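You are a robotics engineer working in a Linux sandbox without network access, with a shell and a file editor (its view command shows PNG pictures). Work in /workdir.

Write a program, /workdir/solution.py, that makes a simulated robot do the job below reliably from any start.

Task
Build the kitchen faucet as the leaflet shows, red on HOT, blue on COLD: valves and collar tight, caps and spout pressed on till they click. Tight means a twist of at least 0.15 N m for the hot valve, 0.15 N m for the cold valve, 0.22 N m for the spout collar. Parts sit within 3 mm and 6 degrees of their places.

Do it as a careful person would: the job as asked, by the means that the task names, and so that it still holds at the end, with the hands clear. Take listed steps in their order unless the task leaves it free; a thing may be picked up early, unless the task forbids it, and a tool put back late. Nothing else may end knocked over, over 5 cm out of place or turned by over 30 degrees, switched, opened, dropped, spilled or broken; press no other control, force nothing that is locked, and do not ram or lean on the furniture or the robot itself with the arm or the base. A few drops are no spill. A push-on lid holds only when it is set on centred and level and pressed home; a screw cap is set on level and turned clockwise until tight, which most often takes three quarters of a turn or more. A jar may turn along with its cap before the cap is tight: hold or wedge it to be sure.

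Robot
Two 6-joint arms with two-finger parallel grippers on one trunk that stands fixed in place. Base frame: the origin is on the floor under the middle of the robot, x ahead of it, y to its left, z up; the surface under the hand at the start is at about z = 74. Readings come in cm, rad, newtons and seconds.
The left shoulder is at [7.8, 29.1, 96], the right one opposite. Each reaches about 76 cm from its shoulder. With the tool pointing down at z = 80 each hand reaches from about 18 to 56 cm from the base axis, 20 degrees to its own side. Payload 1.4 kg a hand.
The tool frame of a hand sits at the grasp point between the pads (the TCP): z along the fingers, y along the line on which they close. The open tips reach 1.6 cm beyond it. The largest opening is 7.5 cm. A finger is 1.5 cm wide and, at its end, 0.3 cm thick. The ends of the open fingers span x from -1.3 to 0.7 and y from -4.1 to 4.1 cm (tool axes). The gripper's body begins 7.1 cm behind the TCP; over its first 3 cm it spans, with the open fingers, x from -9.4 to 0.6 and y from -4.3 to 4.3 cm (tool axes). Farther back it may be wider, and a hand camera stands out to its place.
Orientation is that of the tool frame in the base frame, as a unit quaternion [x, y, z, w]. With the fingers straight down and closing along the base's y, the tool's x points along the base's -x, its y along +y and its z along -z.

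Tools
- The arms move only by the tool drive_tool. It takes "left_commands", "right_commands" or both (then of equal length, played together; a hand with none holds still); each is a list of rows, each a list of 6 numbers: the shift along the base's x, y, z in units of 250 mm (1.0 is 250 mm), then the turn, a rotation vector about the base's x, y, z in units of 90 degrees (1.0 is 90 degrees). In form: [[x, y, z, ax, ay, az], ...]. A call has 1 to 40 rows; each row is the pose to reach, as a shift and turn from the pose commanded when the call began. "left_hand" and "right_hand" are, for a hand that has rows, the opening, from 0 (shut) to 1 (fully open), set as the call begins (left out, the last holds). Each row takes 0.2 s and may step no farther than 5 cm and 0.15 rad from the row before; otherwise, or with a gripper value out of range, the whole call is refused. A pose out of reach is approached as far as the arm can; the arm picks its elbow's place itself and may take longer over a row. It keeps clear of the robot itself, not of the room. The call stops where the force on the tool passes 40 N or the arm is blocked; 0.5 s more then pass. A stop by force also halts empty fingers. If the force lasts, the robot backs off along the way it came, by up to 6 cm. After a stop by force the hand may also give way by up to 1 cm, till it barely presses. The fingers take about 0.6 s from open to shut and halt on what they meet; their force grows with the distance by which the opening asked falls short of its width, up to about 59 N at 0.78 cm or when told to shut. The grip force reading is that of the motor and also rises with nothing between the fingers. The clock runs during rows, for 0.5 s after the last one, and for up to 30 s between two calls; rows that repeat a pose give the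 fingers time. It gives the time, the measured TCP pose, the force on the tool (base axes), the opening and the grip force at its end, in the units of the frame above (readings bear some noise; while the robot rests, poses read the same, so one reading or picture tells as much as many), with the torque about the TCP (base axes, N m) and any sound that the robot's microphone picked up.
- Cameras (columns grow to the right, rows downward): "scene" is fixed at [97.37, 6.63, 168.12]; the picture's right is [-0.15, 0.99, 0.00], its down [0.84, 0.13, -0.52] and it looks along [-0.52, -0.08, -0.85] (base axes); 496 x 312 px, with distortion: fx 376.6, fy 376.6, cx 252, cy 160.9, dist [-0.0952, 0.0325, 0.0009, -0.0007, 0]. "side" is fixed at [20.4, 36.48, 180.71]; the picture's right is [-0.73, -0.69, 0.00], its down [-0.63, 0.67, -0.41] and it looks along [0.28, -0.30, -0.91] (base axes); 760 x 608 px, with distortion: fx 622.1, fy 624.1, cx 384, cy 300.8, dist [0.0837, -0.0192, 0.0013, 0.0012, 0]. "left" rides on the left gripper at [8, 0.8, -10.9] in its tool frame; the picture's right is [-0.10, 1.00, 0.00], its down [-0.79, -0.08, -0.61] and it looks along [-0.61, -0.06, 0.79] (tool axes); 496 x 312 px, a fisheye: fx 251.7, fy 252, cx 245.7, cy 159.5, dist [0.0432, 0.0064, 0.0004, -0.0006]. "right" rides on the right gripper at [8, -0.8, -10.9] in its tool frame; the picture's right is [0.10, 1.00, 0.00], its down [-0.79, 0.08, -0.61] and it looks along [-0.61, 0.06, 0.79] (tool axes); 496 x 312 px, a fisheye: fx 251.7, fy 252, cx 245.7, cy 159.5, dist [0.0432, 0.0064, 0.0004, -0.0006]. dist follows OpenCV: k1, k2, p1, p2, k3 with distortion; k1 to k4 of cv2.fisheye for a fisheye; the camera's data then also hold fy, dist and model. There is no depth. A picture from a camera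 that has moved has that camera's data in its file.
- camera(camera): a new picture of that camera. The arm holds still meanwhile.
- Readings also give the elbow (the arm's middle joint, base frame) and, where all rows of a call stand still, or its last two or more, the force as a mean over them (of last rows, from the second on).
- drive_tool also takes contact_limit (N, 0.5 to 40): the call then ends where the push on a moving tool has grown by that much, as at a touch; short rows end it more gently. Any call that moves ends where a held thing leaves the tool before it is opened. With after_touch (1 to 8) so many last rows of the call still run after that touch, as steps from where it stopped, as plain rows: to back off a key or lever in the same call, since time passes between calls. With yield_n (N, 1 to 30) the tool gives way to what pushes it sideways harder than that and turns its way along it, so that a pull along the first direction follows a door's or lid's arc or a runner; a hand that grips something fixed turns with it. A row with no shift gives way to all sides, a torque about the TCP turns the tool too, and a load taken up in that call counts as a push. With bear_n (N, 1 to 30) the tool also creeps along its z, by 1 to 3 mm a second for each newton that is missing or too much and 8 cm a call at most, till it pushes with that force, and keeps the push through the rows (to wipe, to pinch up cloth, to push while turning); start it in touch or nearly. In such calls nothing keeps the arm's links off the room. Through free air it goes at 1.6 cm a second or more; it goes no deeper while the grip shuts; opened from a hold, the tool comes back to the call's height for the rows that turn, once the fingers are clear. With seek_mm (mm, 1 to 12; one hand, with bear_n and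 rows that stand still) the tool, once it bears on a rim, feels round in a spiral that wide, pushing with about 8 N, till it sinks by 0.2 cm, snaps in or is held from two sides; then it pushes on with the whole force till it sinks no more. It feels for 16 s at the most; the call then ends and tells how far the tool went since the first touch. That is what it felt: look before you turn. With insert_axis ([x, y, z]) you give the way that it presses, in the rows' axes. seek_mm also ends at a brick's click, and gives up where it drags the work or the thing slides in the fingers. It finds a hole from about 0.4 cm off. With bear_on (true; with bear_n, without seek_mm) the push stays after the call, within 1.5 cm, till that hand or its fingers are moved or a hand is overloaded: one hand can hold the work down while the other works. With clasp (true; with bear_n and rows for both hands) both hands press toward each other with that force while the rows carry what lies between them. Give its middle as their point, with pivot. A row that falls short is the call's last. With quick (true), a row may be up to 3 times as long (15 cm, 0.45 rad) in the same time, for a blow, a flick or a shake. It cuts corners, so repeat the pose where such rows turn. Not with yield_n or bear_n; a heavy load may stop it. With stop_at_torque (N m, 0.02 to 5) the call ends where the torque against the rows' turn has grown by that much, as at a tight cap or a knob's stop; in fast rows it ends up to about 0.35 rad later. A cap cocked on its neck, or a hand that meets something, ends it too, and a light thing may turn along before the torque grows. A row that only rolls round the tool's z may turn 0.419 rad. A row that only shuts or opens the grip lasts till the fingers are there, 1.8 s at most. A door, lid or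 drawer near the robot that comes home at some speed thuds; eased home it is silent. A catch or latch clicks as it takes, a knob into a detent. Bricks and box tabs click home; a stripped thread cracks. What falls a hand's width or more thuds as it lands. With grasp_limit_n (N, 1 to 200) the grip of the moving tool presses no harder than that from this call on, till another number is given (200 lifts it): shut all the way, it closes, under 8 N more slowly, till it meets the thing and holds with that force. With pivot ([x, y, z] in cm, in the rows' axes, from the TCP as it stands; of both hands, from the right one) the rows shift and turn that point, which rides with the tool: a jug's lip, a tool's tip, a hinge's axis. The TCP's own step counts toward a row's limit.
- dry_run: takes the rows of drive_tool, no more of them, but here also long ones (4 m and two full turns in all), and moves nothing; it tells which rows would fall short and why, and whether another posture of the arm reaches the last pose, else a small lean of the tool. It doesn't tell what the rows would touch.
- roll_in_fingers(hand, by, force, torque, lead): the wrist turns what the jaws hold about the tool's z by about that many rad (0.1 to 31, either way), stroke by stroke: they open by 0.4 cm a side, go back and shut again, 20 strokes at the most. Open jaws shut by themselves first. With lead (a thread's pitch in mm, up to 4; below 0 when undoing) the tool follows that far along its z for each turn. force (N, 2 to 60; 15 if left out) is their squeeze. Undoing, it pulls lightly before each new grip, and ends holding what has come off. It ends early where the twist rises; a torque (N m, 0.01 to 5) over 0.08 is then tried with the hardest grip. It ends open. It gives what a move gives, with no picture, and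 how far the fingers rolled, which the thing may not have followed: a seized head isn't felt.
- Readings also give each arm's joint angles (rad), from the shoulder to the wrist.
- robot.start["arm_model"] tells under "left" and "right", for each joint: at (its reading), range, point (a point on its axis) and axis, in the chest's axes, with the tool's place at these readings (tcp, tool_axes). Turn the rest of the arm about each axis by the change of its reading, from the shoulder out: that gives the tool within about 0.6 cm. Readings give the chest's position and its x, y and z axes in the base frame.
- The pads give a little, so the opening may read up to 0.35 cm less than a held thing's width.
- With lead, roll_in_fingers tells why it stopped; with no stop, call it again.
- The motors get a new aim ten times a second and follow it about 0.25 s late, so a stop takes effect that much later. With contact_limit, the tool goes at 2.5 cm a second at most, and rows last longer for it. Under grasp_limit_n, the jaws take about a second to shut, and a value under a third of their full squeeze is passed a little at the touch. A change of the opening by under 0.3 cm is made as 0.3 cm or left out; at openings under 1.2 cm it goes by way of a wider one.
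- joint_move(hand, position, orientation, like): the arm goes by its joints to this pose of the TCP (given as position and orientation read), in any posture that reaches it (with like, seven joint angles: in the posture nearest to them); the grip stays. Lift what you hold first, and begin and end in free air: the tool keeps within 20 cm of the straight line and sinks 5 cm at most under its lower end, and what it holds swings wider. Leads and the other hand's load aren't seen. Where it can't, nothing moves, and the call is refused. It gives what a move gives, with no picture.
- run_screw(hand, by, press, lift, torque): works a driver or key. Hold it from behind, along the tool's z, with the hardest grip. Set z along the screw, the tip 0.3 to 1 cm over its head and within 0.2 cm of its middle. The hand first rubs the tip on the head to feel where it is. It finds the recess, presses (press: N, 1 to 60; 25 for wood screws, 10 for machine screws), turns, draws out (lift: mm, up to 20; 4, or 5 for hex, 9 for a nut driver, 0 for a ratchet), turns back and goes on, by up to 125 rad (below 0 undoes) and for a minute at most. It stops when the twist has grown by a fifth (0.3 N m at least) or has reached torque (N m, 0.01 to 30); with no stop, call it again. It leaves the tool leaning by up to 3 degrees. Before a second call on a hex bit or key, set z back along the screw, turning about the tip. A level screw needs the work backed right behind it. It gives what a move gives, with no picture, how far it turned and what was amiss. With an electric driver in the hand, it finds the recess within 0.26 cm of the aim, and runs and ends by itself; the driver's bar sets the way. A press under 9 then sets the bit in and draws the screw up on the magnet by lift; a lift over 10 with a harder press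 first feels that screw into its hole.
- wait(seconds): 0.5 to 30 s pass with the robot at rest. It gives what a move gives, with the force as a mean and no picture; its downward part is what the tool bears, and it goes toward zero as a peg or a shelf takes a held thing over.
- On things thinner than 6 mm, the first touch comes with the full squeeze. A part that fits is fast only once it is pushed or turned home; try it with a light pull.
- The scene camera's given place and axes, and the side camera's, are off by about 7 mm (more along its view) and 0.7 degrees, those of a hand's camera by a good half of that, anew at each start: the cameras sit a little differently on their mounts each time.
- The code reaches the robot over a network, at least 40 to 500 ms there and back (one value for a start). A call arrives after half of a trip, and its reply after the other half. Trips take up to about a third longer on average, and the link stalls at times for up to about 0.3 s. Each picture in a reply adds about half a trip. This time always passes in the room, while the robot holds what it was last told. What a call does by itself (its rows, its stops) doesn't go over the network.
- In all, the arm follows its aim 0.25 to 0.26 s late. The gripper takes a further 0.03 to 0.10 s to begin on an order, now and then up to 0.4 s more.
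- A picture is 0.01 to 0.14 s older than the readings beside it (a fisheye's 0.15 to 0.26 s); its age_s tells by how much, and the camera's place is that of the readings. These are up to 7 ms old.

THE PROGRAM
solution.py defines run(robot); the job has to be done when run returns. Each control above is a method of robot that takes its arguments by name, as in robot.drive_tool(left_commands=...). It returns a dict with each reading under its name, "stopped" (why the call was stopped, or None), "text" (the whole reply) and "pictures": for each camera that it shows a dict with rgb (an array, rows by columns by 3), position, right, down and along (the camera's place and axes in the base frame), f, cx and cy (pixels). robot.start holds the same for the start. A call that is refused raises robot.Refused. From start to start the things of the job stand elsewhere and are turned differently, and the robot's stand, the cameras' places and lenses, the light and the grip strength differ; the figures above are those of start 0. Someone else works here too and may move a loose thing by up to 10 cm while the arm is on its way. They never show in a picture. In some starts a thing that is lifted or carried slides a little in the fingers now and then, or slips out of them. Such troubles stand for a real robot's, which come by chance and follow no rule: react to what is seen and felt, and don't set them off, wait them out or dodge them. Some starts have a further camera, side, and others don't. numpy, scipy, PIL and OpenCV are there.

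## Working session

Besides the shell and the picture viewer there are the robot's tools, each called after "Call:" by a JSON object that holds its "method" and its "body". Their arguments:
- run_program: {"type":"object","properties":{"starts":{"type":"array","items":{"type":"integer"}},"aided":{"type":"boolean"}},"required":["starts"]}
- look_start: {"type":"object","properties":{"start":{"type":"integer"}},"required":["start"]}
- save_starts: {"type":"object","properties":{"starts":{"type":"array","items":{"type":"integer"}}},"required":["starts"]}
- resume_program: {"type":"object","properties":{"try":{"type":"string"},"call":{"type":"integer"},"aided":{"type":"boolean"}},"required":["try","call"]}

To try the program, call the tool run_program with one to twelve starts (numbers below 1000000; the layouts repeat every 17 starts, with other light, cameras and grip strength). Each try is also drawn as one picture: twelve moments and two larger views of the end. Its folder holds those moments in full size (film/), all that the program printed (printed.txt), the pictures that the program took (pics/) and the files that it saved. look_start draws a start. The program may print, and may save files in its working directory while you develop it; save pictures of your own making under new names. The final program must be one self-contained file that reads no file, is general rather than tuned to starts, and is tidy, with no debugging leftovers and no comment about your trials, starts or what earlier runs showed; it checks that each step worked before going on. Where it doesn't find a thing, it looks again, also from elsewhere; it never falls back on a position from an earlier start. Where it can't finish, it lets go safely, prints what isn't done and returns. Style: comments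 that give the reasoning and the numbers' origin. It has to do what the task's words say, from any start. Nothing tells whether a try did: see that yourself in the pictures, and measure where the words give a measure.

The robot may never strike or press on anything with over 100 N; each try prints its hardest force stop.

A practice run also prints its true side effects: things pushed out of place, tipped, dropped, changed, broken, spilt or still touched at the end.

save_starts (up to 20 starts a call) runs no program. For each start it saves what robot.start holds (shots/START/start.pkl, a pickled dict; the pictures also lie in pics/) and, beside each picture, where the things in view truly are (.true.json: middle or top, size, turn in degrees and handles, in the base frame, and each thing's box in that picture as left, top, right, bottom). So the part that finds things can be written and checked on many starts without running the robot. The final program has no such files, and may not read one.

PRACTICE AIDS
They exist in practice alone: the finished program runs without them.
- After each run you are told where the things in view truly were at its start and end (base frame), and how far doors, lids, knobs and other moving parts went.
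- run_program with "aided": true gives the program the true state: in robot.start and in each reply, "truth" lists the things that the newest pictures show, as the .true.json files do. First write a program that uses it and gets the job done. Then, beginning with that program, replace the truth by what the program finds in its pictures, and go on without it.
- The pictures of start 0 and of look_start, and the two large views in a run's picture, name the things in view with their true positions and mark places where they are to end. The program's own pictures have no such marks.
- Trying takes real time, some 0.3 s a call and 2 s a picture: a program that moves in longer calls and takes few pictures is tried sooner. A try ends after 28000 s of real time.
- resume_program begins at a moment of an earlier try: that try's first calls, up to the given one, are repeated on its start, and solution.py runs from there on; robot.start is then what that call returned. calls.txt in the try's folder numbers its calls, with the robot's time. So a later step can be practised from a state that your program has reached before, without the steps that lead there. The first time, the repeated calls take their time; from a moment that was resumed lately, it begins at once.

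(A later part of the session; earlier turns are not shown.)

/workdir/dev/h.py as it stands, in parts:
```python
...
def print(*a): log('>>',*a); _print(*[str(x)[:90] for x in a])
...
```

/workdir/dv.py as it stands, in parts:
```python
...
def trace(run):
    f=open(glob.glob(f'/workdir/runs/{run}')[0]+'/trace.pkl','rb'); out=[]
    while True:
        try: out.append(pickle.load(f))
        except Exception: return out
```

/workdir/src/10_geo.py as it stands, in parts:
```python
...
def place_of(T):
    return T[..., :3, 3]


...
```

```bash
cd /workdir; for k in 2 3 4; do echo "=== $k"; cut -c1-280 runs/023_start$k/log.txt; done
```

```text
=== 2
[59 85s] survey 28 faucet [0.37 0.34] True missing [] cpu 38
[59 85s] loose [('handle', 1.23), ('shroud', 1.15), ('washer', 1.11), ('shroud', 1.07), ('handle', 1.04), ('seal', 1.01), ('hot cap', 0.98), ('cold valve', 0.98), ('cold cap', 0.97), ('collar', 0.97), ('hot valve', 0.92), ('washer', 0.88), ('spout', 0.74)]
[59 85s]    next_move washer right grip 0 cost 0.2 tilt 23>23 from [50.95  4.03 75.34] rest None
[59 85s]    next_move cold valve right grip 0 cost 2.6 tilt 54>37 from [47.99 12.55 75.34] rest None
[59 85s]    next_move handle left grip 0 cost 0.5 tilt 0>0 from [28.35 -5.61 74.88] rest None
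[59 85s]    next_move hot cap left grip 0 cost 0.3 tilt 0>0 from [28.71  3.33 74.86] rest None
[59 85s]    next_move seal right grip 0 cost 1.3 tilt 0>0 from [ 49.3  -21.92  74.21] rest None
[59 85s] STEP hot washer
[59 85s]    next_move washer left grip 0 cost 0.0 tilt 8>8 from [32.3  22.35 75.58] rest None
[63 122s]    inspect pic 30 1.05 0.56/86 0.63/87 moved [ 0.16 -0.   -0.14] err [0.19 0.07 0.04] tilt 0/0 true [32.2, 22.0, 75.4] yaw -146.0
[63 122s]    next_move washer left grip 0 cost 0.0 tilt 8>8 from [32.45 22.34 75.44] rest None
[70 134s]    take pic 31 0.56/86 0.62/87 0.64/91 width 0.43 force 57.2 hold [ 0.44 -0.    2.92]
[74 140s]    measure pic 33 d 0.14 off [ 0.08 -0.12] z 82.96 hold [ 0.47 -0.11  2.86] ['0.54/78 0.52/46', '0.54/80 0.51/46'] err [ 0.08 -0.07  0.16] tilt 0/0 true [38.5, 5.1, 84.2] yaw -161.0
[77 142s]    measure pic 35 d 0.06 off [-0.04 -0.01] z 81.08 hold [ 0.52 -0.12  2.83] ['0.35/77 0.46/45'] err [-0.03  0.05  0.18] tilt 0/0 true [38.5, 5.1, 82.3] yaw -161.0
[86 153s]    sink 1.50 4.0 80.90/-1 80.84/0 80.57/0 80.27/0 80.13/-1 79.87/0 79.78/1 79.54/1 79.35/-0 foot [ 0.01 10.14]
[92 158s]    check pic 37 True rating 0.58 ['0.36/46 0.31/18', '0.37/47 0.27/19', '0.20/92 0.33/58'] off [-0.    0.01  0.  ] err [ 0.08 -0.02  0.  ] tilt 1/0 true [38.4, 5.2, 80.2] yaw -160.0
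[92 158s] STEP cold washer
[92 158s]    next_move washer right grip 0 cost 0.2 tilt 23>23 from [50.95  4.03 75.34] rest None
[97 169s]    inspect pic 39 1.11 0.62/87 0.63/87 moved [0.06 0.11 0.04] err [ 0.14  0.06 -0.02] tilt 0/0 true [50.6, 3.6, 75.4] yaw -127.0
[97 169s]    next_move washer right grip 0 cost 0.2 tilt 23>23 from [51.01  4.14 75.38] rest None
[102 178s]    take pic 40 0.62/87 0.63/87 0.63/92 width 0.47 force 57.0 hold [0.88 0.   2.77]
[106 185s]    measure pic 42 d 0.36 off [-0.14  0.04] z 82.75 hold [0.96 0.09 2.46] ['0.55/79 0.49/47', '0.57/80 0.48/46'] err [0.09 0.01 0.15] tilt 1/1 true [38.3, -15.1, 84.0] yaw -126.0
[109 187s]    measure pic 44 d 0.07 off [-0.02 -0.06] z 81.08 hold [0.91 0.13 2.43] ['0.46/77 0.44/44'] err [0.09 0.09 0.08] tilt 0/0 true [38.4, -15.3, 82.4] yaw -126.0
[122 201s]    sink 1.19 4.0 80.90/-0 80.73/-1 80.68/-0 80.35/1 80.25/1 80.08/1 79.91/0 79.62/-0 foot [ -0.02 -10.05]
[128 205s]    check pic 46 False rating 0.40 ['0.27/40 0.01/18', '0.27/67 0.06/32', '0.20/92 0.26/61'] off [-0.03  0.08  1.43] err [0.18 0.05 1.43] tilt 5/0 true [38.4, -15.2, 80.2] yaw -126.0
[128 205s] >> Setback: the cold washer doesn't sit well
[141 224s]    search pic 52 for ['washer'] near [ 38.97 -14.7   81.02] {'reach': np.float64(11.577973383805949)} found [] truth [('jumper washer', [38.4, 5.2, 80.2], 0), ('jumper washer', [38.4, -15.2, 80.2], 0)]
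[141 224s] STEP cold washer
[199 346s]    search pic 80 for ['washer'] near None {'away': 30.0} found [] truth [('jumper washer', [38.4, 5.2, 80.2], 0), ('jumper washer', [38.4, -15.2, 80.2], 0)]
[262 490s]    ! stopped in row 16 (right hand): the force on the tool passed its limit at 42 N (the readings are from after the stop); the commanded pose is now the measured one
[271 516s]    search pic 114 for ['washer'] near None {'away': 24.0} found [] truth [('jumper washer', [38.4, 5.2, 80.2], 0), ('jumper washer', [38.4, -15.2, 80.2], 0)]
[271 516s] >> Giving up: dev: too many searches
[272 523s] >> Not done: cold washer, hot valve, cold valve, hot shroud, cold shroud, hot handle, cold handle, hot cap, cold cap, seal, collar, spout
[272 523s] END cpu 60 MB 276 pics 114
=== 3
[0 0s]    next_move shroud right grip 0 cost 0.0 tilt 15>15 from [33.91 12.36 76.69] rest None
[0 0s]    next_move hot cap left grip 0 cost 1.6 tilt 15>15 from [52.26  2.11 74.67] rest None
[0 0s]    next_move cold cap right grip 0 cost 2.1 tilt 8>8 from [54.65 -3.5  74.83] rest None
[0 0s] STEP hot washer
[0 0s]    next_move washer left grip 0 cost 0.0 tilt 8>8 from [30.31 26.19 75.57] rest None
[5 9s]    inspect pic 2 1.03 0.56/85 0.60/88 moved [ 0.29 -0.13 -0.22] err [ 0.03  0.05 -0.05] tilt 0/0 true [31.3, 25.9, 75.4] yaw 54.0
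[5 9s]    next_move washer left grip 0 cost 0.0 tilt 7>8 from [30.6  26.06 75.35] rest None
[10 19s]    take pic 3 0.56/85 0.60/88 0.62/89 width 0.47 force 56.8 hold [0.31 0.   3.  ]
[14 25s]    measure pic 5 d 0.20 off [ 0.11 -0.09] z 82.82 hold [ 0.32 -0.13  2.86] ['0.53/77 0.43/46', '0.56/76 0.44/45'] err [ 0.01 -0.03  0.12] tilt 1/0 true [43.6, 5.1, 84.1] yaw 39.0
[17 27s]    measure pic 7 d 0.04 off [-0.11  0.11] z 81.05 hold [ 0.35 -0.12  2.83] ['0.34/76 0.51/45'] err [ 0.   -0.03  0.15] tilt 0/1 true [43.4, 5.3, 82.3] yaw 39.0
[27 37s]    sink 1.51 4.0 80.91/-1 80.75/0 80.60/0 80.42/1 80.31/0 79.97/1 79.86/1 79.55/1 79.38/0 foot [ 0.04 10.2 ]
[33 41s]    check pic 9 True rating 0.50 ['0.27/47 0.37/16', '0.26/47 0.30/23', '0.15/92 0.40/60'] off [0.03 0.02 0.01] err [ 0.03 -0.02  0.01] tilt 0/0 true [43.5, 5.2, 80.2] yaw 39.0
[33 41s] STEP cold washer
[33 41s]    next_move washer right grip 0 cost 0.0 tilt 8>8 from [29.36  1.6  75.5 ] rest None
[38 52s]    inspect pic 11 1.02 0.52/89 0.63/87 moved [ 0.33 -0.02 -0.03] err [0.26 0.07 0.07] tilt 0/0 true [30.1, 1.4, 75.4] yaw 74.0
[38 52s]    next_move washer right grip 0 cost 0.0 tilt 8>8 from [29.69  1.58 75.47] rest None
[44 62s]    take pic 12 0.52/89 0.63/85 0.57/82 width 0.47 force 57.2 hold [0.26 0.   2.93]
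[48 69s]    measure pic 14 d 0.18 off [0.   0.16] z 82.63 hold [0.38 0.08 2.83] ['0.46/73 0.49/46', '0.50/72 0.49/46'] err [-0.01 -0.    0.23] tilt 1/1 true [43.5, -15.0, 83.8] yaw 30.0
[51 71s]    measure pic 16 d 0.12 off [-0.05  0.12] z 81.07 hold [0.38 0.19 2.83] ['0.40/71 0.28/45'] err [-0.06  0.07  0.17] tilt 0/0 true [43.5, -15.1, 82.3] yaw 30.0
[61 81s]    sink 1.48 4.0 80.88/-0 80.75/0 80.50/1 80.37/0 80.16/0 79.88/0 79.70/0 79.52/-0 79.35/0 foot [ -0.05 -10.18]
[67 85s]    check pic 18 False rating 0.36 ['0.30/46 0.01/18', '0.31/44 0.11/22', '0.19/80 0.18/58'] off [ 0.07 -0.03  0.02] err [0.05 0.01 0.02] tilt 1/0 true [43.5, -15.2, 80.2] yaw 30.0
[67 85s] >> Setback: the cold washer doesn't sit well
[80 99s]    search pic 24 for ['washer'] near [ 42.81 -15.05  80.75] {'reach': np.float64(11.577973383805949)} found [] truth [('jumper washer', [43.5, 5.2, 80.2], 0), ('jumper washer', [43.5, -15.2, 80.2], 0)]
[80 99s] STEP cold washer
[133 198s]    search pic 50 for ['washer'] near None {'away': 30.0} found [] truth [('jumper washer', [43.5, 5.2, 80.2], 0), ('jumper washer', [43.5, -15.2, 80.2], 0)]
[198 327s]    search pic 82 for ['washer'] near None {'away': 24.0} found [] truth [('jumper washer', [43.5, 5.2, 80.2], 0), ('jumper washer', [43.5, -15.2, 80.2], 0)]
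[233 410s]    ! stopped in row 25 (right hand): the force on the tool passed its limit at 40 N (the readings are from after the stop); the commanded pose is now the measured one
[272 483s]    search pic 117 for ['washer'] near None {'away': 20.0} found [] truth [('jumper washer', [43.5, 5.2, 80.2], 0), ('jumper washer', [43.5, -15.2, 80.2], 0)]
[272 483s] >> Giving up: no washer was found
[273 491s] >> Not done: cold washer, hot valve, cold valve, hot shroud, cold shroud, hot handle, cold handle, hot cap, cold cap, seal, collar, spout
[273 491s] END cpu 30 MB 230 pics 117
=== 4
[0 0s]    next_move cold valve left grip 0 cost 2.2 tilt 29>52 from [57.19 12.72 75.44] rest (array([29.  , 25.19, 74.  ]), np.True_)
[0 0s]    next_move shroud right grip 0 cost 0.0 tilt 7>8 from [32.61  0.77 76.75] rest None
[0 0s]    next_move hot cap left grip 0 cost 1.8 tilt 15>15 from [55.8   6.74 74.91] rest None
[0 0s]    next_move collar left grip 0 cost 3.1 tilt 25>68 from [53.63 21.91 75.69] rest None
[0 0s] STEP hot washer
[0 0s]    next_move washer left grip 0 cost 0.0 tilt 8>8 from [40.48 33.42 75.43] rest None
[5 14s]    inspect pic 2 1.01 0.52/85 0.62/87 moved [-0.09  0.01 -0.02] err [-0.07  0.1   0.01] tilt 0/0 true [42.2, 32.3, 75.4] yaw -42.0
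[5 14s]    next_move washer left grip 0 cost 0.0 tilt 7>8 from [40.39 33.43 75.41] rest None
[10 24s]    take pic 3 0.52/85 0.61/87 0.60/86 width 0.46 force 55.4 hold [ 0.3  -0.    2.97]
[14 31s]    measure pic 5 d 0.18 off [ 0.06 -0.19] z 82.85 hold [ 0.27 -0.05  2.81] ['0.48/70 0.43/45', '0.49/72 0.43/45'] err [ 0.05 -0.04  0.15] tilt 0/0 true [43.5, 15.0, 84.1] yaw -54.0
[17 34s]    measure pic 7 d 0.08 off [-0.16 -0.11] z 81.10 hold [ 0.34 -0.08  2.78] ['0.30/74 0.49/45'] err [ 0.04 -0.05  0.2 ] tilt 0/0 true [43.3, 15.1, 82.3] yaw -54.0
[31 50s]    sink 1.43 4.0 80.87/0 80.80/-0 80.54/0 80.25/0 80.17/1 79.87/0 79.68/-0 79.51/0 79.43/1 foot [-0.1 10.2]
[37 55s]    check pic 9 False rating 0.43 ['0.27/44 0.22/16', '0.26/45 0.15/21', '0.17/91 0.34/60'] off [0.04 0.01 0.03] err [ 0.04 -0.05  0.03] tilt 0/0 true [43.5, 15.2, 80.2] yaw -53.0
[37 55s] >> Setback: the hot washer doesn't sit well
[50 77s]    search pic 15 for ['washer'] near [42.18 16.28 80.83] {'reach': np.float64(11.577973383805949)} found [] truth [('jumper washer', [43.5, 15.2, 80.2], 0), ('jumper washer', [29.0, 23.8, 75.4], 0)]
[50 77s] STEP hot washer
[50 77s]    next_move washer left grip 0 cost 0.0 tilt 7>8 from [27.65 24.51 75.52] rest None
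[54 85s]    inspect pic 17 0.97 0.48/87 0.62/86 moved [-0.08 -0.11 -0.12] err [ 0.05 -0.05  0.01] tilt 0/0 true [29.0, 23.8, 75.4] yaw 175.0
[54 85s]    next_move washer left grip 0 cost 0.0 tilt 7>8 from [27.57 24.4  75.41] rest None
[60 98s]    take pic 18 0.48/87 0.61/86 0.59/87 width 0.46 force 55.6 hold [ 0.19 -0.    2.9 ]
[64 105s]    measure pic 20 d 0.21 off [ 0.34 -0.05] z 82.83 hold [0.03 0.05 2.79] ['0.56/67 0.43/45', '0.57/67 0.43/45'] err [0.03 0.01 0.13] tilt 1/1 true [43.8, 15.1, 84.1] yaw -154.0
[67 108s]    measure pic 22 d 0.17 off [-0.15  0.04] z 81.68 hold [0.04 0.07 2.62] ['0.35/69 0.42/44'] err [-0.05  0.    0.08] tilt 0/0 true [43.4, 15.2, 83.0] yaw -154.0
[75 118s]    sink 1.94 4.0 81.58/20 81.54/23 81.44/27 81.34/28 81.21/28 81.01/29 80.90/32 80.87/33 foot [-0.28 10.26]
[82 126s]    sink 1.81 4.0 81.43/25 81.35/26 81.22/28 81.03/30 80.91/29 80.89/32 foot [-0.28 10.23]
[89 134s]    sink 1.84 4.0 81.45/25 81.35/28 81.24/27 81.09/28 80.97/30 80.90/32 foot [-0.25 10.23]
[95 142s]    measure pic 25 d 0.23 off [ 0.05 -0.06] z 81.68 hold [-0.11  0.01  2.43] ['0.34/67 0.43/43 0.50/37', '0.34/67 0.43/43 0.50/37'] err [0.   0.07 0.18] tilt 2/3 true [43.6, 15.0, 82.9] yaw -154.0
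[100 149s]    measure pic 28 d 0.19 off [ 0.02 -0.08] z 81.69 hold [-0.01 -0.04  2.56] ['0.38/63 0.49/38 0.42/47'] err [-0.    0.08  0.19] tilt 1/0 true [43.5, 15.0, 82.9] yaw -154.0
[104 154s]    sink 1.98 4.0 81.69/20 81.64/23 81.53/24 81.47/26 81.33/28 foot [-0.17 10.18]
[112 163s]    sink 1.90 4.0 81.61/25 81.57/25 81.42/27 81.30/27 81.08/29 80.95/30 80.92/33 foot [-0.1  10.22]
[119 172s]    sink 1.75 4.0 81.45/26 81.36/28 81.24/29 81.01/30 80.94/32 80.89/35 foot [-0.08 10.2 ]
[125 178s]    measure pic 31 d 0.31 off [ 0.25 -0.12] z 81.64 hold [-0.22 -0.14  2.39] ['0.36/59 0.41/47 0.50/37', '0.39/62 0.42/47 0.50/37'] err [0.03 0.05 0.14] tilt 1/1 true [43.7, 15.0, 82.9] yaw -154.0
[130 185s]    measure pic 34 d 0.21 off [ 0.25 -0.13] z 81.68 hold [-0.1  -0.08  2.52] ['0.36/63 0.52/38 0.42/47'] err [0.03 0.03 0.18] tilt 1/1 true [43.7, 15.0, 82.9] yaw -154.0
[137 194s]    sink 1.94 4.0 81.68/20 81.62/24 81.54/25 81.42/28 81.25/29 81.06/29 80.98/31 80.93/35 foot [-0.09 10.15]
[143 201s]    sink 1.68 4.0 81.43/26 81.27/28 81.13/29 81.00/31 80.97/34 foot [-0.   10.17]
[149 208s]    sink 1.70 4.0 81.46/27 81.29/28 81.09/29 81.00/30 80.97/35 foot [ 0.01 10.1 ]
[155 214s]    measure pic 37 d 0.27 off [ 0.29 -0.12] z 81.63 hold [-0.28 -0.06  2.35] ['0.37/61 0.42/47 0.50/36', '0.38/61 0.42/47 0.49/36'] err [-0.05  0.05  0.13] tilt 2/1 true [43.8, 15.0, 82.9] yaw -154.0
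[160 221s]    measure pic 40 d 0.26 off [ 0.26 -0.11] z 81.66 hold [-0.11  0.05  2.53] ['0.39/65 0.50/38 0.42/46'] err [0.03 0.06 0.16] tilt 2/1 true [43.7, 15.0, 82.9] yaw -153.0
[165 227s]    measure pic 43 d 0.12 off [ 0.21 -0.13] z 81.65 hold [-0.06  0.05  2.6 ] ['0.38/68 0.42/47 0.44/38'] err [-0.02  0.04  0.15] tilt 1/1 true [43.7, 15.0, 82.9] yaw -154.0
[172 236s]    sink 1.90 4.0 81.55/24 81.39/27 81.28/29 81.07/28 80.94/28 80.89/32 80.83/35 foot [-0.1 10.1]
[179 244s]    sink 1.75 4.0 81.40/26 81.25/27 81.11/28 80.97/28 80.91/31 80.87/34 foot [-0.01 10.11]
[187 253s]    sink 1.79 4.0 81.43/25 81.34/28 81.16/29 81.02/29 80.91/30 80.85/33 80.82/36 foot [ 0.04 10.14]
[190 257s]    insert SETBACK the hot washer doesn't go in
[190 257s] >> Setback: the hot washer doesn't go in
[199 272s]    sink 2.00 3.0 74.82/2 74.69/1 74.44/1 74.35/6 74.32/11 foot [-7.17 24.05]
[203 277s]    set_down ok
[203 277s]    lay_aside ok
[215 294s]    search pic 49 for ['washer', 'washer'] near [42.18 16.28 80.83] {'reach': np.float64(11.577973383805949)} found [('washer', 0.69, [34.6, 30.0, 75.4])] truth [('jumper washer', [43.4, 15.2, 80.2], 0), ('jumper washer', [36.3, 29.1, 75.4], 0)]
[223 307s]    search pic 53 for ['washer'] near [34.74 29.9  75.72] {'reach': np.float64(11.577973383805949)} found [] truth [('jumper washer', [43.4, 15.2, 80.2], 0), ('jumper washer', [36.3, 29.1, 75.4], 0)]
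[223 307s] STEP hot washer
[223 307s]    next_move washer left grip 0 cost 0.0 tilt 8>8 from [34.62 30.03 75.4 ] rest None
[227 314s]    inspect pic 55 1.02 0.53/86 0.63/87 moved [0.01 0.01 0.02] err [-0.03  0.08  0.02] tilt 0/0 true [36.3, 29.1, 75.4] yaw -153.0
[227 314s]    next_move washer left grip 0 cost 0.0 tilt 7>8 from [34.63 30.04 75.42] rest None
[234 327s]    take pic 56 0.52/86 0.63/87 0.59/87 width 0.46 force 55.7 hold [0.31 0.   2.88]
[238 334s]    measure pic 58 d 0.19 off [-0.1  -0.07] z 82.78 hold [ 0.32 -0.08  2.72] ['0.35/70 0.41/45', '0.38/69 0.41/45'] err [ 0.   -0.01  0.18] tilt 0/0 true [43.4, 15.1, 84.0] yaw -167.0
[241 336s]    measure pic 60 d 0.16 off [-0.2  -0.02] z 81.69 hold [ 0.3  -0.11  2.57] ['0.33/69 0.42/44'] err [0.01 0.04 0.19] tilt 0/0 true [43.3, 15.1, 82.9] yaw -167.0
[249 347s]    sink 1.93 4.0 81.58/22 81.49/24 81.42/27 81.31/28 81.15/29 81.01/29 80.87/31 80.83/34 foot [-0.22 10.24]
[257 356s]    sink 1.79 4.0 81.44/26 81.31/26 81.19/29 81.01/28 80.89/30 80.86/32 80.81/36 foot [-0.21 10.24]
[265 365s]    sink 1.76 4.0 81.40/26 81.32/28 81.20/28 81.03/29 80.88/29 80.83/32 80.80/34 foot [-0.2  10.23]
[271 371s]    measure pic 63 d 0.32 off [ 0.09 -0.04] z 81.68 hold [ 0.11 -0.08  2.32] ['0.33/67 0.42/43 0.54/33', '0.34/67 0.43/43 0.54/33'] err [0.08 0.01 0.17] tilt 4/3 true [43.6, 15.1, 82.9] yaw -166.0
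[276 377s]    measure pic 66 d 0.19 off [ 0.05 -0.08] z 81.68 hold [0.2  0.01 2.46] ['0.33/68 0.44/37 0.43/46'] err [ 0.05 -0.02  0.18] tilt 1/1 true [43.5, 15.1, 82.9] yaw -165.0
[283 386s]    sink 1.91 4.0 81.68/19 81.62/23 81.52/26 81.43/27 81.26/30 81.09/28 80.99/30 80.95/32 foot [-0.13 10.22]
[290 394s]    sink 1.67 4.0 81.44/25 81.38/29 81.21/28 81.05/29 80.96/32 80.91/34 foot [-0.11 10.21]
[297 402s]    sink 1.69 4.0 81.47/27 81.33/29 81.14/29 80.98/30 80.93/32 80.85/35 foot [-0.11 10.13]
[303 408s]    measure pic 69 d 0.25 off [ 0.22 -0.15] z 81.64 hold [ 0.05 -0.08  2.28] ['0.36/65 0.46/43 0.45/35', '0.38/67 0.44/44 0.45/35'] err [0.03 0.02 0.14] tilt 1/2 true [43.7, 15.0, 82.9] yaw -165.0
[308 413s]    measure pic 72 d 0.24 off [ 0.15 -0.08] z 81.69 hold [0.21 0.03 2.39] ['0.36/71 0.43/37 0.41/43'] err [-0.07  0.08  0.19] tilt 1/1 true [43.7, 15.0, 82.9] yaw -164.0
[315 422s]    sink 1.84 4.0 81.69/21 81.60/24 81.46/26 81.35/28 81.20/28 81.05/29 80.99/31 80.92/33 foot [-0.03 10.18]
[322 430s]    sink 1.59 4.0 81.43/26 81.34/28 81.20/29 80.98/28 80.94/31 80.80/34 foot [ 0.06 10.09]
[332 442s]    ! stopped in row 2 (left hand): the force on the tool passed its limit at 41 N (the readings are from after the stop); the commanded pose is now the measured one
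[332 442s]    sink 1.48 4.0 81.33/25 81.25/27 81.06/29 80.87/30 80.81/33 80.70/32 80.61/34 80.46/36 81.29/17 foot [0.94 9.82]
[332 442s]    insert SETBACK stopped in row 2 (left hand): the force on the tool passed its limit at 41 N (the readings are from after the stop); the commanded pose is now the measured one
[332 442s] >> Setback: stopped in row 2 (left hand): the force on the tool passed its limit at 41 N (the readings are from after the stop); the commanded pose is now the measured one
[336 452s]    approach FAILED [-0.53  0.25 -0.95]
[340 457s]    sink 2.00 3.0 73.95/27 73.82/29 73.66/29 73.54/34 73.50/38 foot [-8.01 24.31]
[344 463s]    set_down ok
[344 463s]    lay_aside ok
[356 480s]    search pic 78 for ['washer', 'washer'] near [42.18 16.28 80.83] {'reach': np.float64(11.577973383805949)} found [('washer', 0.72, [34.1, 30.2, 75.4])] truth [('jumper washer', [43.5, 15.1, 80.2], 0), ('jumper washer', [35.8, 29.3, 75.4], 0)]
[364 495s]    search pic 82 for ['washer'] near [34.74 29.9  75.72] {'reach': np.float64(11.577973383805949)} found [] truth [('jumper washer', [43.5, 15.1, 80.2], 0), ('jumper washer', [35.8, 29.3, 75.4], 0)]
[372 508s]    search pic 86 for ['washer'] near [33.85 30.18 74.9 ] {'reach': np.float64(11.577973383805949)} found [] truth [('jumper washer', [43.5, 15.1, 80.2], 0), ('jumper washer', [35.8, 29.3, 75.4], 0)]
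[372 508s] STEP hot washer
[372 508s]    next_move washer left grip 0 cost 0.0 tilt 8>8 from [34.09 30.17 75.4 ] rest None
[376 516s]    inspect pic 88 1.02 0.55/91 0.61/87 moved [0.01 0.05 0.02] err [-0.05  0.07  0.01] tilt 0/0 true [35.8, 29.3, 75.4] yaw -162.0
[376 516s]    next_move washer left grip 0 cost 0.0 tilt 7>8 from [34.1  30.22 75.41] rest None
[380 524s]    approach FAILED [-0.67  0.28 -1.25]
[381 525s]    take SETBACK the fingers met something on their way to the washer
[381 525s] >> Setback: the fingers met something on their way to the washer
[393 543s]    search pic 95 for ['washer'] near [42.18 16.28 80.83] {'reach': np.float64(11.577973383805949)} found [] truth [('jumper washer', [43.5, 15.1, 80.2], 0), ('jumper washer', [35.8, 29.3, 75.4], 0)]
[401 558s]    search pic 99 for ['washer'] near [34.74 29.9  75.72] {'reach': np.float64(11.577973383805949)} found [] truth [('jumper washer', [43.5, 15.1, 80.2], 0), ('jumper washer', [35.8, 29.3, 75.4], 0)]
[409 571s]    search pic 103 for ['washer'] near [33.85 30.18 74.9 ] {'reach': np.float64(11.577973383805949)} found [] truth [('jumper washer', [43.5, 15.1, 80.2], 0), ('jumper washer', [35.8, 29.3, 75.4], 0)]
[409 571s] STEP hot washer
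[409 571s]    next_move washer left grip 0 cost 0.1 tilt 7>8 from [34.1  30.22 75.41] rest None
[413 578s]    inspect pic 105 1.02 0.54/91 0.62/86 moved [-0.02 -0.   -0.  ] err [-0.07  0.07  0.01] tilt 0/0 true [35.8, 29.3, 75.4] yaw -162.0
[413 578s]    next_move washer left grip 0 cost 0.1 tilt 8>8 from [34.08 30.21 75.41] rest None
[417 585s]    approach FAILED [-0.57  0.27 -1.23]
[418 586s]    take SETBACK the fingers met something on their way to the washer
[418 586s] >> Setback: the fingers met something on their way to the washer
[430 606s]    search pic 112 for ['washer'] near [42.18 16.28 80.83] {'reach': np.float64(11.577973383805949)} found [] truth [('jumper washer', [43.5, 15.1, 80.2], 0), ('jumper washer', [35.5, 29.5, 75.4], 0)]
[438 620s]    search pic 116 for ['washer'] near [34.74 29.9  75.72] {'reach': np.float64(11.577973383805949)} found [] truth [('jumper washer', [43.5, 15.1, 80.2], 0), ('jumper washer', [35.5, 29.5, 75.4], 0)]
[446 634s]    search pic 120 for ['washer'] near [33.85 30.18 74.9 ] {'reach': np.float64(11.577973383805949)} found [] truth [('jumper washer', [43.5, 15.1, 80.2], 0), ('jumper washer', [35.5, 29.5, 75.4], 0)]
[446 634s] STEP hot washer
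[446 634s]    next_move washer left grip 0 cost 0.1 tilt 7>8 from [34.08 30.21 75.41] rest None
[450 641s]    inspect pic 122 0.99 0.53/91 0.59/87 moved [-0.28  0.16  0.01] err [-0.05  0.04  0.02] tilt 0/0 true [35.5, 29.5, 75.4] yaw -168.0
[450 641s]    next_move washer left grip 0 cost 0.1 tilt 8>8 from [33.8  30.37 75.42] rest None
[454 650s]    approach FAILED [-0.73  0.31 -1.23]
[455 652s]    take SETBACK the fingers met something on their way to the washer
[455 652s] >> Setback: the fingers met something on their way to the washer
[467 669s]    search pic 129 for ['washer'] near [42.18 16.28 80.83] {'reach': np.float64(11.577973383805949)} found [] truth [('jumper washer', [43.5, 15.1, 80.2], 0), ('jumper washer', [35.4, 29.5, 75.4], 0)]
[475 683s]    search pic 133 for ['washer'] near [34.74 29.9  75.72] {'reach': np.float64(11.577973383805949)} found [] truth [('jumper washer', [43.5, 15.1, 80.2], 0), ('jumper washer', [35.4, 29.5, 75.4], 0)]
[483 697s]    search pic 137 for ['washer'] near [33.85 30.18 74.9 ] {'reach': np.float64(11.577973383805949)} found [] truth [('jumper washer', [43.5, 15.1, 80.2], 0), ('jumper washer', [35.4, 29.5, 75.4], 0)]
[483 697s] STEP hot washer
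[483 697s]    next_move washer left grip 0 cost 0.4 tilt 8>8 from [33.8  30.37 75.42] rest None
[487 704s]    inspect pic 139 1.03 0.54/91 0.63/86 moved [-0.05  0.01  0.01] err [0.   0.04 0.03] tilt 0/0 true [35.4, 29.5, 75.4] yaw -166.0
[487 704s]    next_move washer left grip 0 cost 0.4 tilt 8>8 from [33.75 30.38 75.43] rest None
[491 711s]    approach FAILED [-0.53  0.28 -1.25]
[492 712s]    take SETBACK the fingers met something on their way to the washer
[492 712s] >> Setback: the fingers met something on their way to the washer
[492 712s] >> Giving up: it went wrong too often
[493 716s] >> Not done: hot washer, cold washer, hot valve, cold valve, hot shroud, cold shroud, hot handle, cold handle, hot cap, cold cap, seal, collar, spout
[493 716s] END cpu 32 MB 146 pics 140
```

```bash
cd /workdir; ls runs/023_start2 | grep -v snap | head -30; cat runs/023_start2/printed.txt | head -20; sed -n 255,266p runs/023_start2/calls.txt | cut -c1-250; python3 - <<'E'
from dv import *
for run,n in (('023_start2',262),('023_start3',233),('023_start4',332),('023_start1',893)):
    T=trace(run); print(run)
    for t in T:
        if n-4<=t['n']<=n+3: print(t['n'],t['ctx'],t['arm'],'from',place_of(t['a0']),'aim',place_of(t['aim']),'rows',t['rows'],t['ok'],'read',place_of(t['read']),'tilt',round(math.degrees(math.acos(-t['read'][2,2]))),'f',t['f'],'q',t['q'])
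E
```

```text
calls.txt
film
film.png
log.txt
pics
printed.txt
solution.py
start.pkl
trace.pkl
Setback: the cold washer doesn't sit well
Giving up: dev: too many searches
Not done: cold washer, hot valve, cold valve, hot shroud, cold shroud, hot handle, cold ha
255 474.1 s camera
256 477.0 s drive_tool
257 477.2 s camera
258 481.6 s drive_tool
259 481.8 s camera
260 485.3 s drive_tool
261 485.5 s camera
262 489.8 s drive_tool
263 490.9 s drive_tool
264 498.1 s drive_tool
265 498.3 s camera
266 504.1 s drive_tool
023_start2
258 search right from [ 56.   -24.61  83.74] aim [ 14.44 -16.69  94.34] rows 17 True read [ 14.55 -16.56  94.41] tilt 11 f [1.0, 0.5, 1.3] q [0.974, -0.068, 0.0, 2.087, 1.316, 1.548, 0.023]
260 search right from [ 14.44 -16.69  94.34] aim [  8.62 -44.55  93.37] rows 13 True read [  8.54 -44.33  93.23] tilt 15 f [0.4, -0.5, -0.9] q [-1.415, -0.489, 0.0, 2.36, 1.23, 1.304, -1.29]
262 search right from [  8.62 -44.55  93.37] aim [ 42.93 -49.93  83.87] rows 16 False read [ 31.04 -53.7   89.44] tilt 27 f [0.1, -0.6, 4.3] q [-0.534, 0.642, 0.0, 1.44, 1.253, 1.998, -0.197]
263 search right from [ 31.04 -53.7   89.44] aim [ 31.06 -53.71  91.43] rows 2 True read [ 32.15 -53.53  90.6 ] tilt 23 f [0.0, 0.5, -0.2] q [-0.532, 0.627, 0.0, 1.391, 1.276, 1.951, -0.197]
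264 search right from [ 31.06 -53.71  91.43] aim [41.06 -9.01 86.76] rows 32 True read [42.23 -8.56 85.99] tilt 7 f [-1.8, -1.1, -0.3] q [0.559, 0.757, 0.0, 1.248, 1.115, 1.459, -0.723]
023_start3
229 search right from [ 25.47 -47.08  84.1 ] aim [ 62.76 -48.89  83.79] rows 17 True read [ 62.98 -49.61  86.2 ] tilt 42 f [-1.2, 3.5, 28.0] q [-0.426, 1.094, 0.0, 0.726, 0.791, 1.033, -0.85]
231 search right from [ 62.76 -48.89  83.79] aim [21.15 -1.59 83.54] rows 38 True read [20.89 -1.47 83.8 ] tilt 5 f [0.2, 0.3, -0.1] q [0.953, 0.45, 0.0, 1.871, 0.838, 1.489, 0.756]
233 search right from [21.15 -1.59 83.54] aim [ 20.63 -50.76  83.63] rows 25 False read [ 20.62 -50.42  85.76] tilt 5 f [-0.2, 1.0, 0.5] q [-0.873, 0.115, 0.0, 2.197, 0.798, 1.489, -0.855]
234 search right from [ 20.62 -50.42  85.76] aim [ 20.63 -50.44  87.75] rows 2 True read [ 20.68 -50.48  87.63] tilt 5 f [0.8, -0.3, -1.2] q [-0.871, 0.08, 0.0, 2.152, 0.873, 1.489, -0.853]
235 search right from [ 20.63 -50.44  87.75] aim [ 38.57 -50.17  84.02] rows 12 True read [ 38.42 -50.14  84.13] tilt 21 f [-1.7, 0.6, -0.5] q [-0.524, 0.407, 0.0, 1.895, 0.569, 1.827, 0.775]
023_start4
328 insert left from [43.25 14.4  82.  ] aim [43.25 14.42 81.79] rows 2 True read [43.57 14.4  83.22] tilt 11 f [0.8, 0.0, 33.3] q [0.386, 0.613, 0.0, 1.604, 0.731, 1.58, 0.108]
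329 insert left from [43.25 14.42 81.79] aim [43.25 14.42 81.59] rows 2 True read [43.65 14.35 83.11] tilt 11 f [-0.4, 1.2, 31.9] q [0.386, 0.614, 0.0, 1.606, 0.724, 1.58, 0.108]
330 insert left from [43.25 14.42 81.59] aim [43.19 14.45 81.38] rows 2 True read [43.76 14.3  83.03] tilt 12 f [0.5, 0.0, 34.2] q [0.386, 0.614, 0.0, 1.609, 0.716, 1.58, 0.108]
331 insert left from [43.19 14.45 81.38] aim [43.06 14.51 81.17] rows 2 True read [43.81 14.23 82.89] tilt 12 f [0.8, -0.4, 36.2] q [0.387, 0.616, 0.0, 1.611, 0.707, 1.58, 0.108]
332 insert left from [43.06 14.51 81.17] aim [42.89 14.62 80.97] rows 2 False read [44.3  14.09 83.76] tilt 14 f [0.8, 0.0, 16.8] q [0.386, 0.595, 0.0, 1.611, 0.7, 1.58, 0.108]
333 lay_aside right from [38.87  4.39 88.91] aim [ 24.88 -33.7  102.66] rows 18 True read [ 24.94 -33.7  102.44] tilt 8 f [0.1, -0.3, -0.4] q [-0.175, -0.246, 0.0, 1.848, 1.4, 1.546, -0.175]
334 set_down left from [44.3  14.09 83.76] aim [36.63 28.93 79.8 ] rows 9 True read [36.17 29.09 78.97] tilt 12 f [-0.9, 1.1, 0.5] q [0.042, 0.358, 0.0, 2.21, 0.372, 1.532, -0.229]
335 approach left from [36.63 28.93 79.8 ] aim [36.62 28.93 77.28] rows 3 True read [36.19 29.12 76.52] tilt 12 f [-0.5, -0.5, 3.3] q [0.042, 0.431, 0.0, 2.234, 0.276, 1.532, -0.23]
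023_start1
890 approach right from [ 52.61 -17.65  79.87] aim [ 52.37 -17.18  76.16] rows 4 True read [ 52.57 -17.33  76.98] tilt 8 f [-0.6, 0.4, 0.1] q [0.152, 1.267, 0.0, 0.686, 1.295, 1.482, 1.175]
891 approach right from [ 52.37 -17.18  76.16] aim [ 52.58 -17.33  76.98] rows 1 True read [ 52.69 -17.33  77.44] tilt 8 f [0.6, 0.6, 0.3] q [0.157, 1.285, 0.0, 0.632, 1.337, 1.497, 1.171]
892 take right from [ 52.58 -17.33  76.98] aim [ 53.03 -17.61  82.04] rows 4 True read [ 52.52 -17.7   82.2 ] tilt 8 f [2.8, 0.9, -0.5] q [0.155, 1.297, 0.0, 0.417, 1.552, 1.515, 1.166]
893 inspect right from [ 53.03 -17.61  82.04] aim [ 49.63 -18.8   85.55] rows 19 False read [ 49.33 -18.99  85.66] tilt 19 f [-1.0, 0.0, 1.0] q [0.23, 0.648, 0.0, 1.447, 0.801, 1.36, -0.658]
894 inspect right from [ 49.33 -18.99  85.66] aim [ 49.37 -18.98  87.66] rows 2 True read [ 49.61 -18.91  87.61] tilt 19 f [0.5, -0.5, -0.6] q [0.23, 0.634, 0.0, 1.391, 0.864, 1.36, -0.658]
895 inspect right from [ 49.37 -18.98  87.66] aim [ 53.49 -16.98  82.06] rows 14 True read [ 53.57 -16.83  82.04] tilt 14 f [-3.1, -1.4, 0.1] q [0.283, 1.035, 0.0, 0.894, 1.096, 1.784, 0.735]
```

```bash
cd /workdir; ls dev; grep -l -i seal dev/*.py; ls runs | tr '\n' ' '; for r in runs/01[0-7]*; do if grep -qi seal $r/printed.txt; then echo $r; fi; done
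```

```text
ba.py
base.py
bias.py
col.py
col2.py
col3.py
e1.py
e2.py
e3.py
e4.py
e5.py
e6.py
em.py
exp.py
f1.py
f2.py
f3.py
f4.py
f5.py
f6.py
f7.py
fing.py
fing2.py
g1.py
g2.py
g3.py
h.py
lay.py
p1.py
p2.py
p3.py
par.sh
prof.py
prof2.py
rec.py
t1.py
t2.py
t3.py
t4.py
t5.py
t6.py
t7.py
t8.py
x.py
dev/f5.py
dev/f6.py
dev/f7.py
dev/h.py
dev/p1.py
dev/p2.py
dev/prof.py
dev/prof2.py
dev/t5.py
002_start4 003_start0 004_start0 005_start8 006_start0 006_start3 006_start5 007_start4 008_start8 009_start0 010_start8 011_start8 012_start8 013_start8 014_start8 015_start8 016_start8 017_start8 018_start0 018_start1 018_start10 018_start11 018_start2 018_start3 018_start4 018_start5 018_start6 018_start7 018_start8 018_start9 019_start3 019_start4 020_start3 020_start4 021_start3 022_start3 023_start1 023_start2 023_start3 023_start4 runs/015_start8
runs/016_start8
runs/017_start8
```

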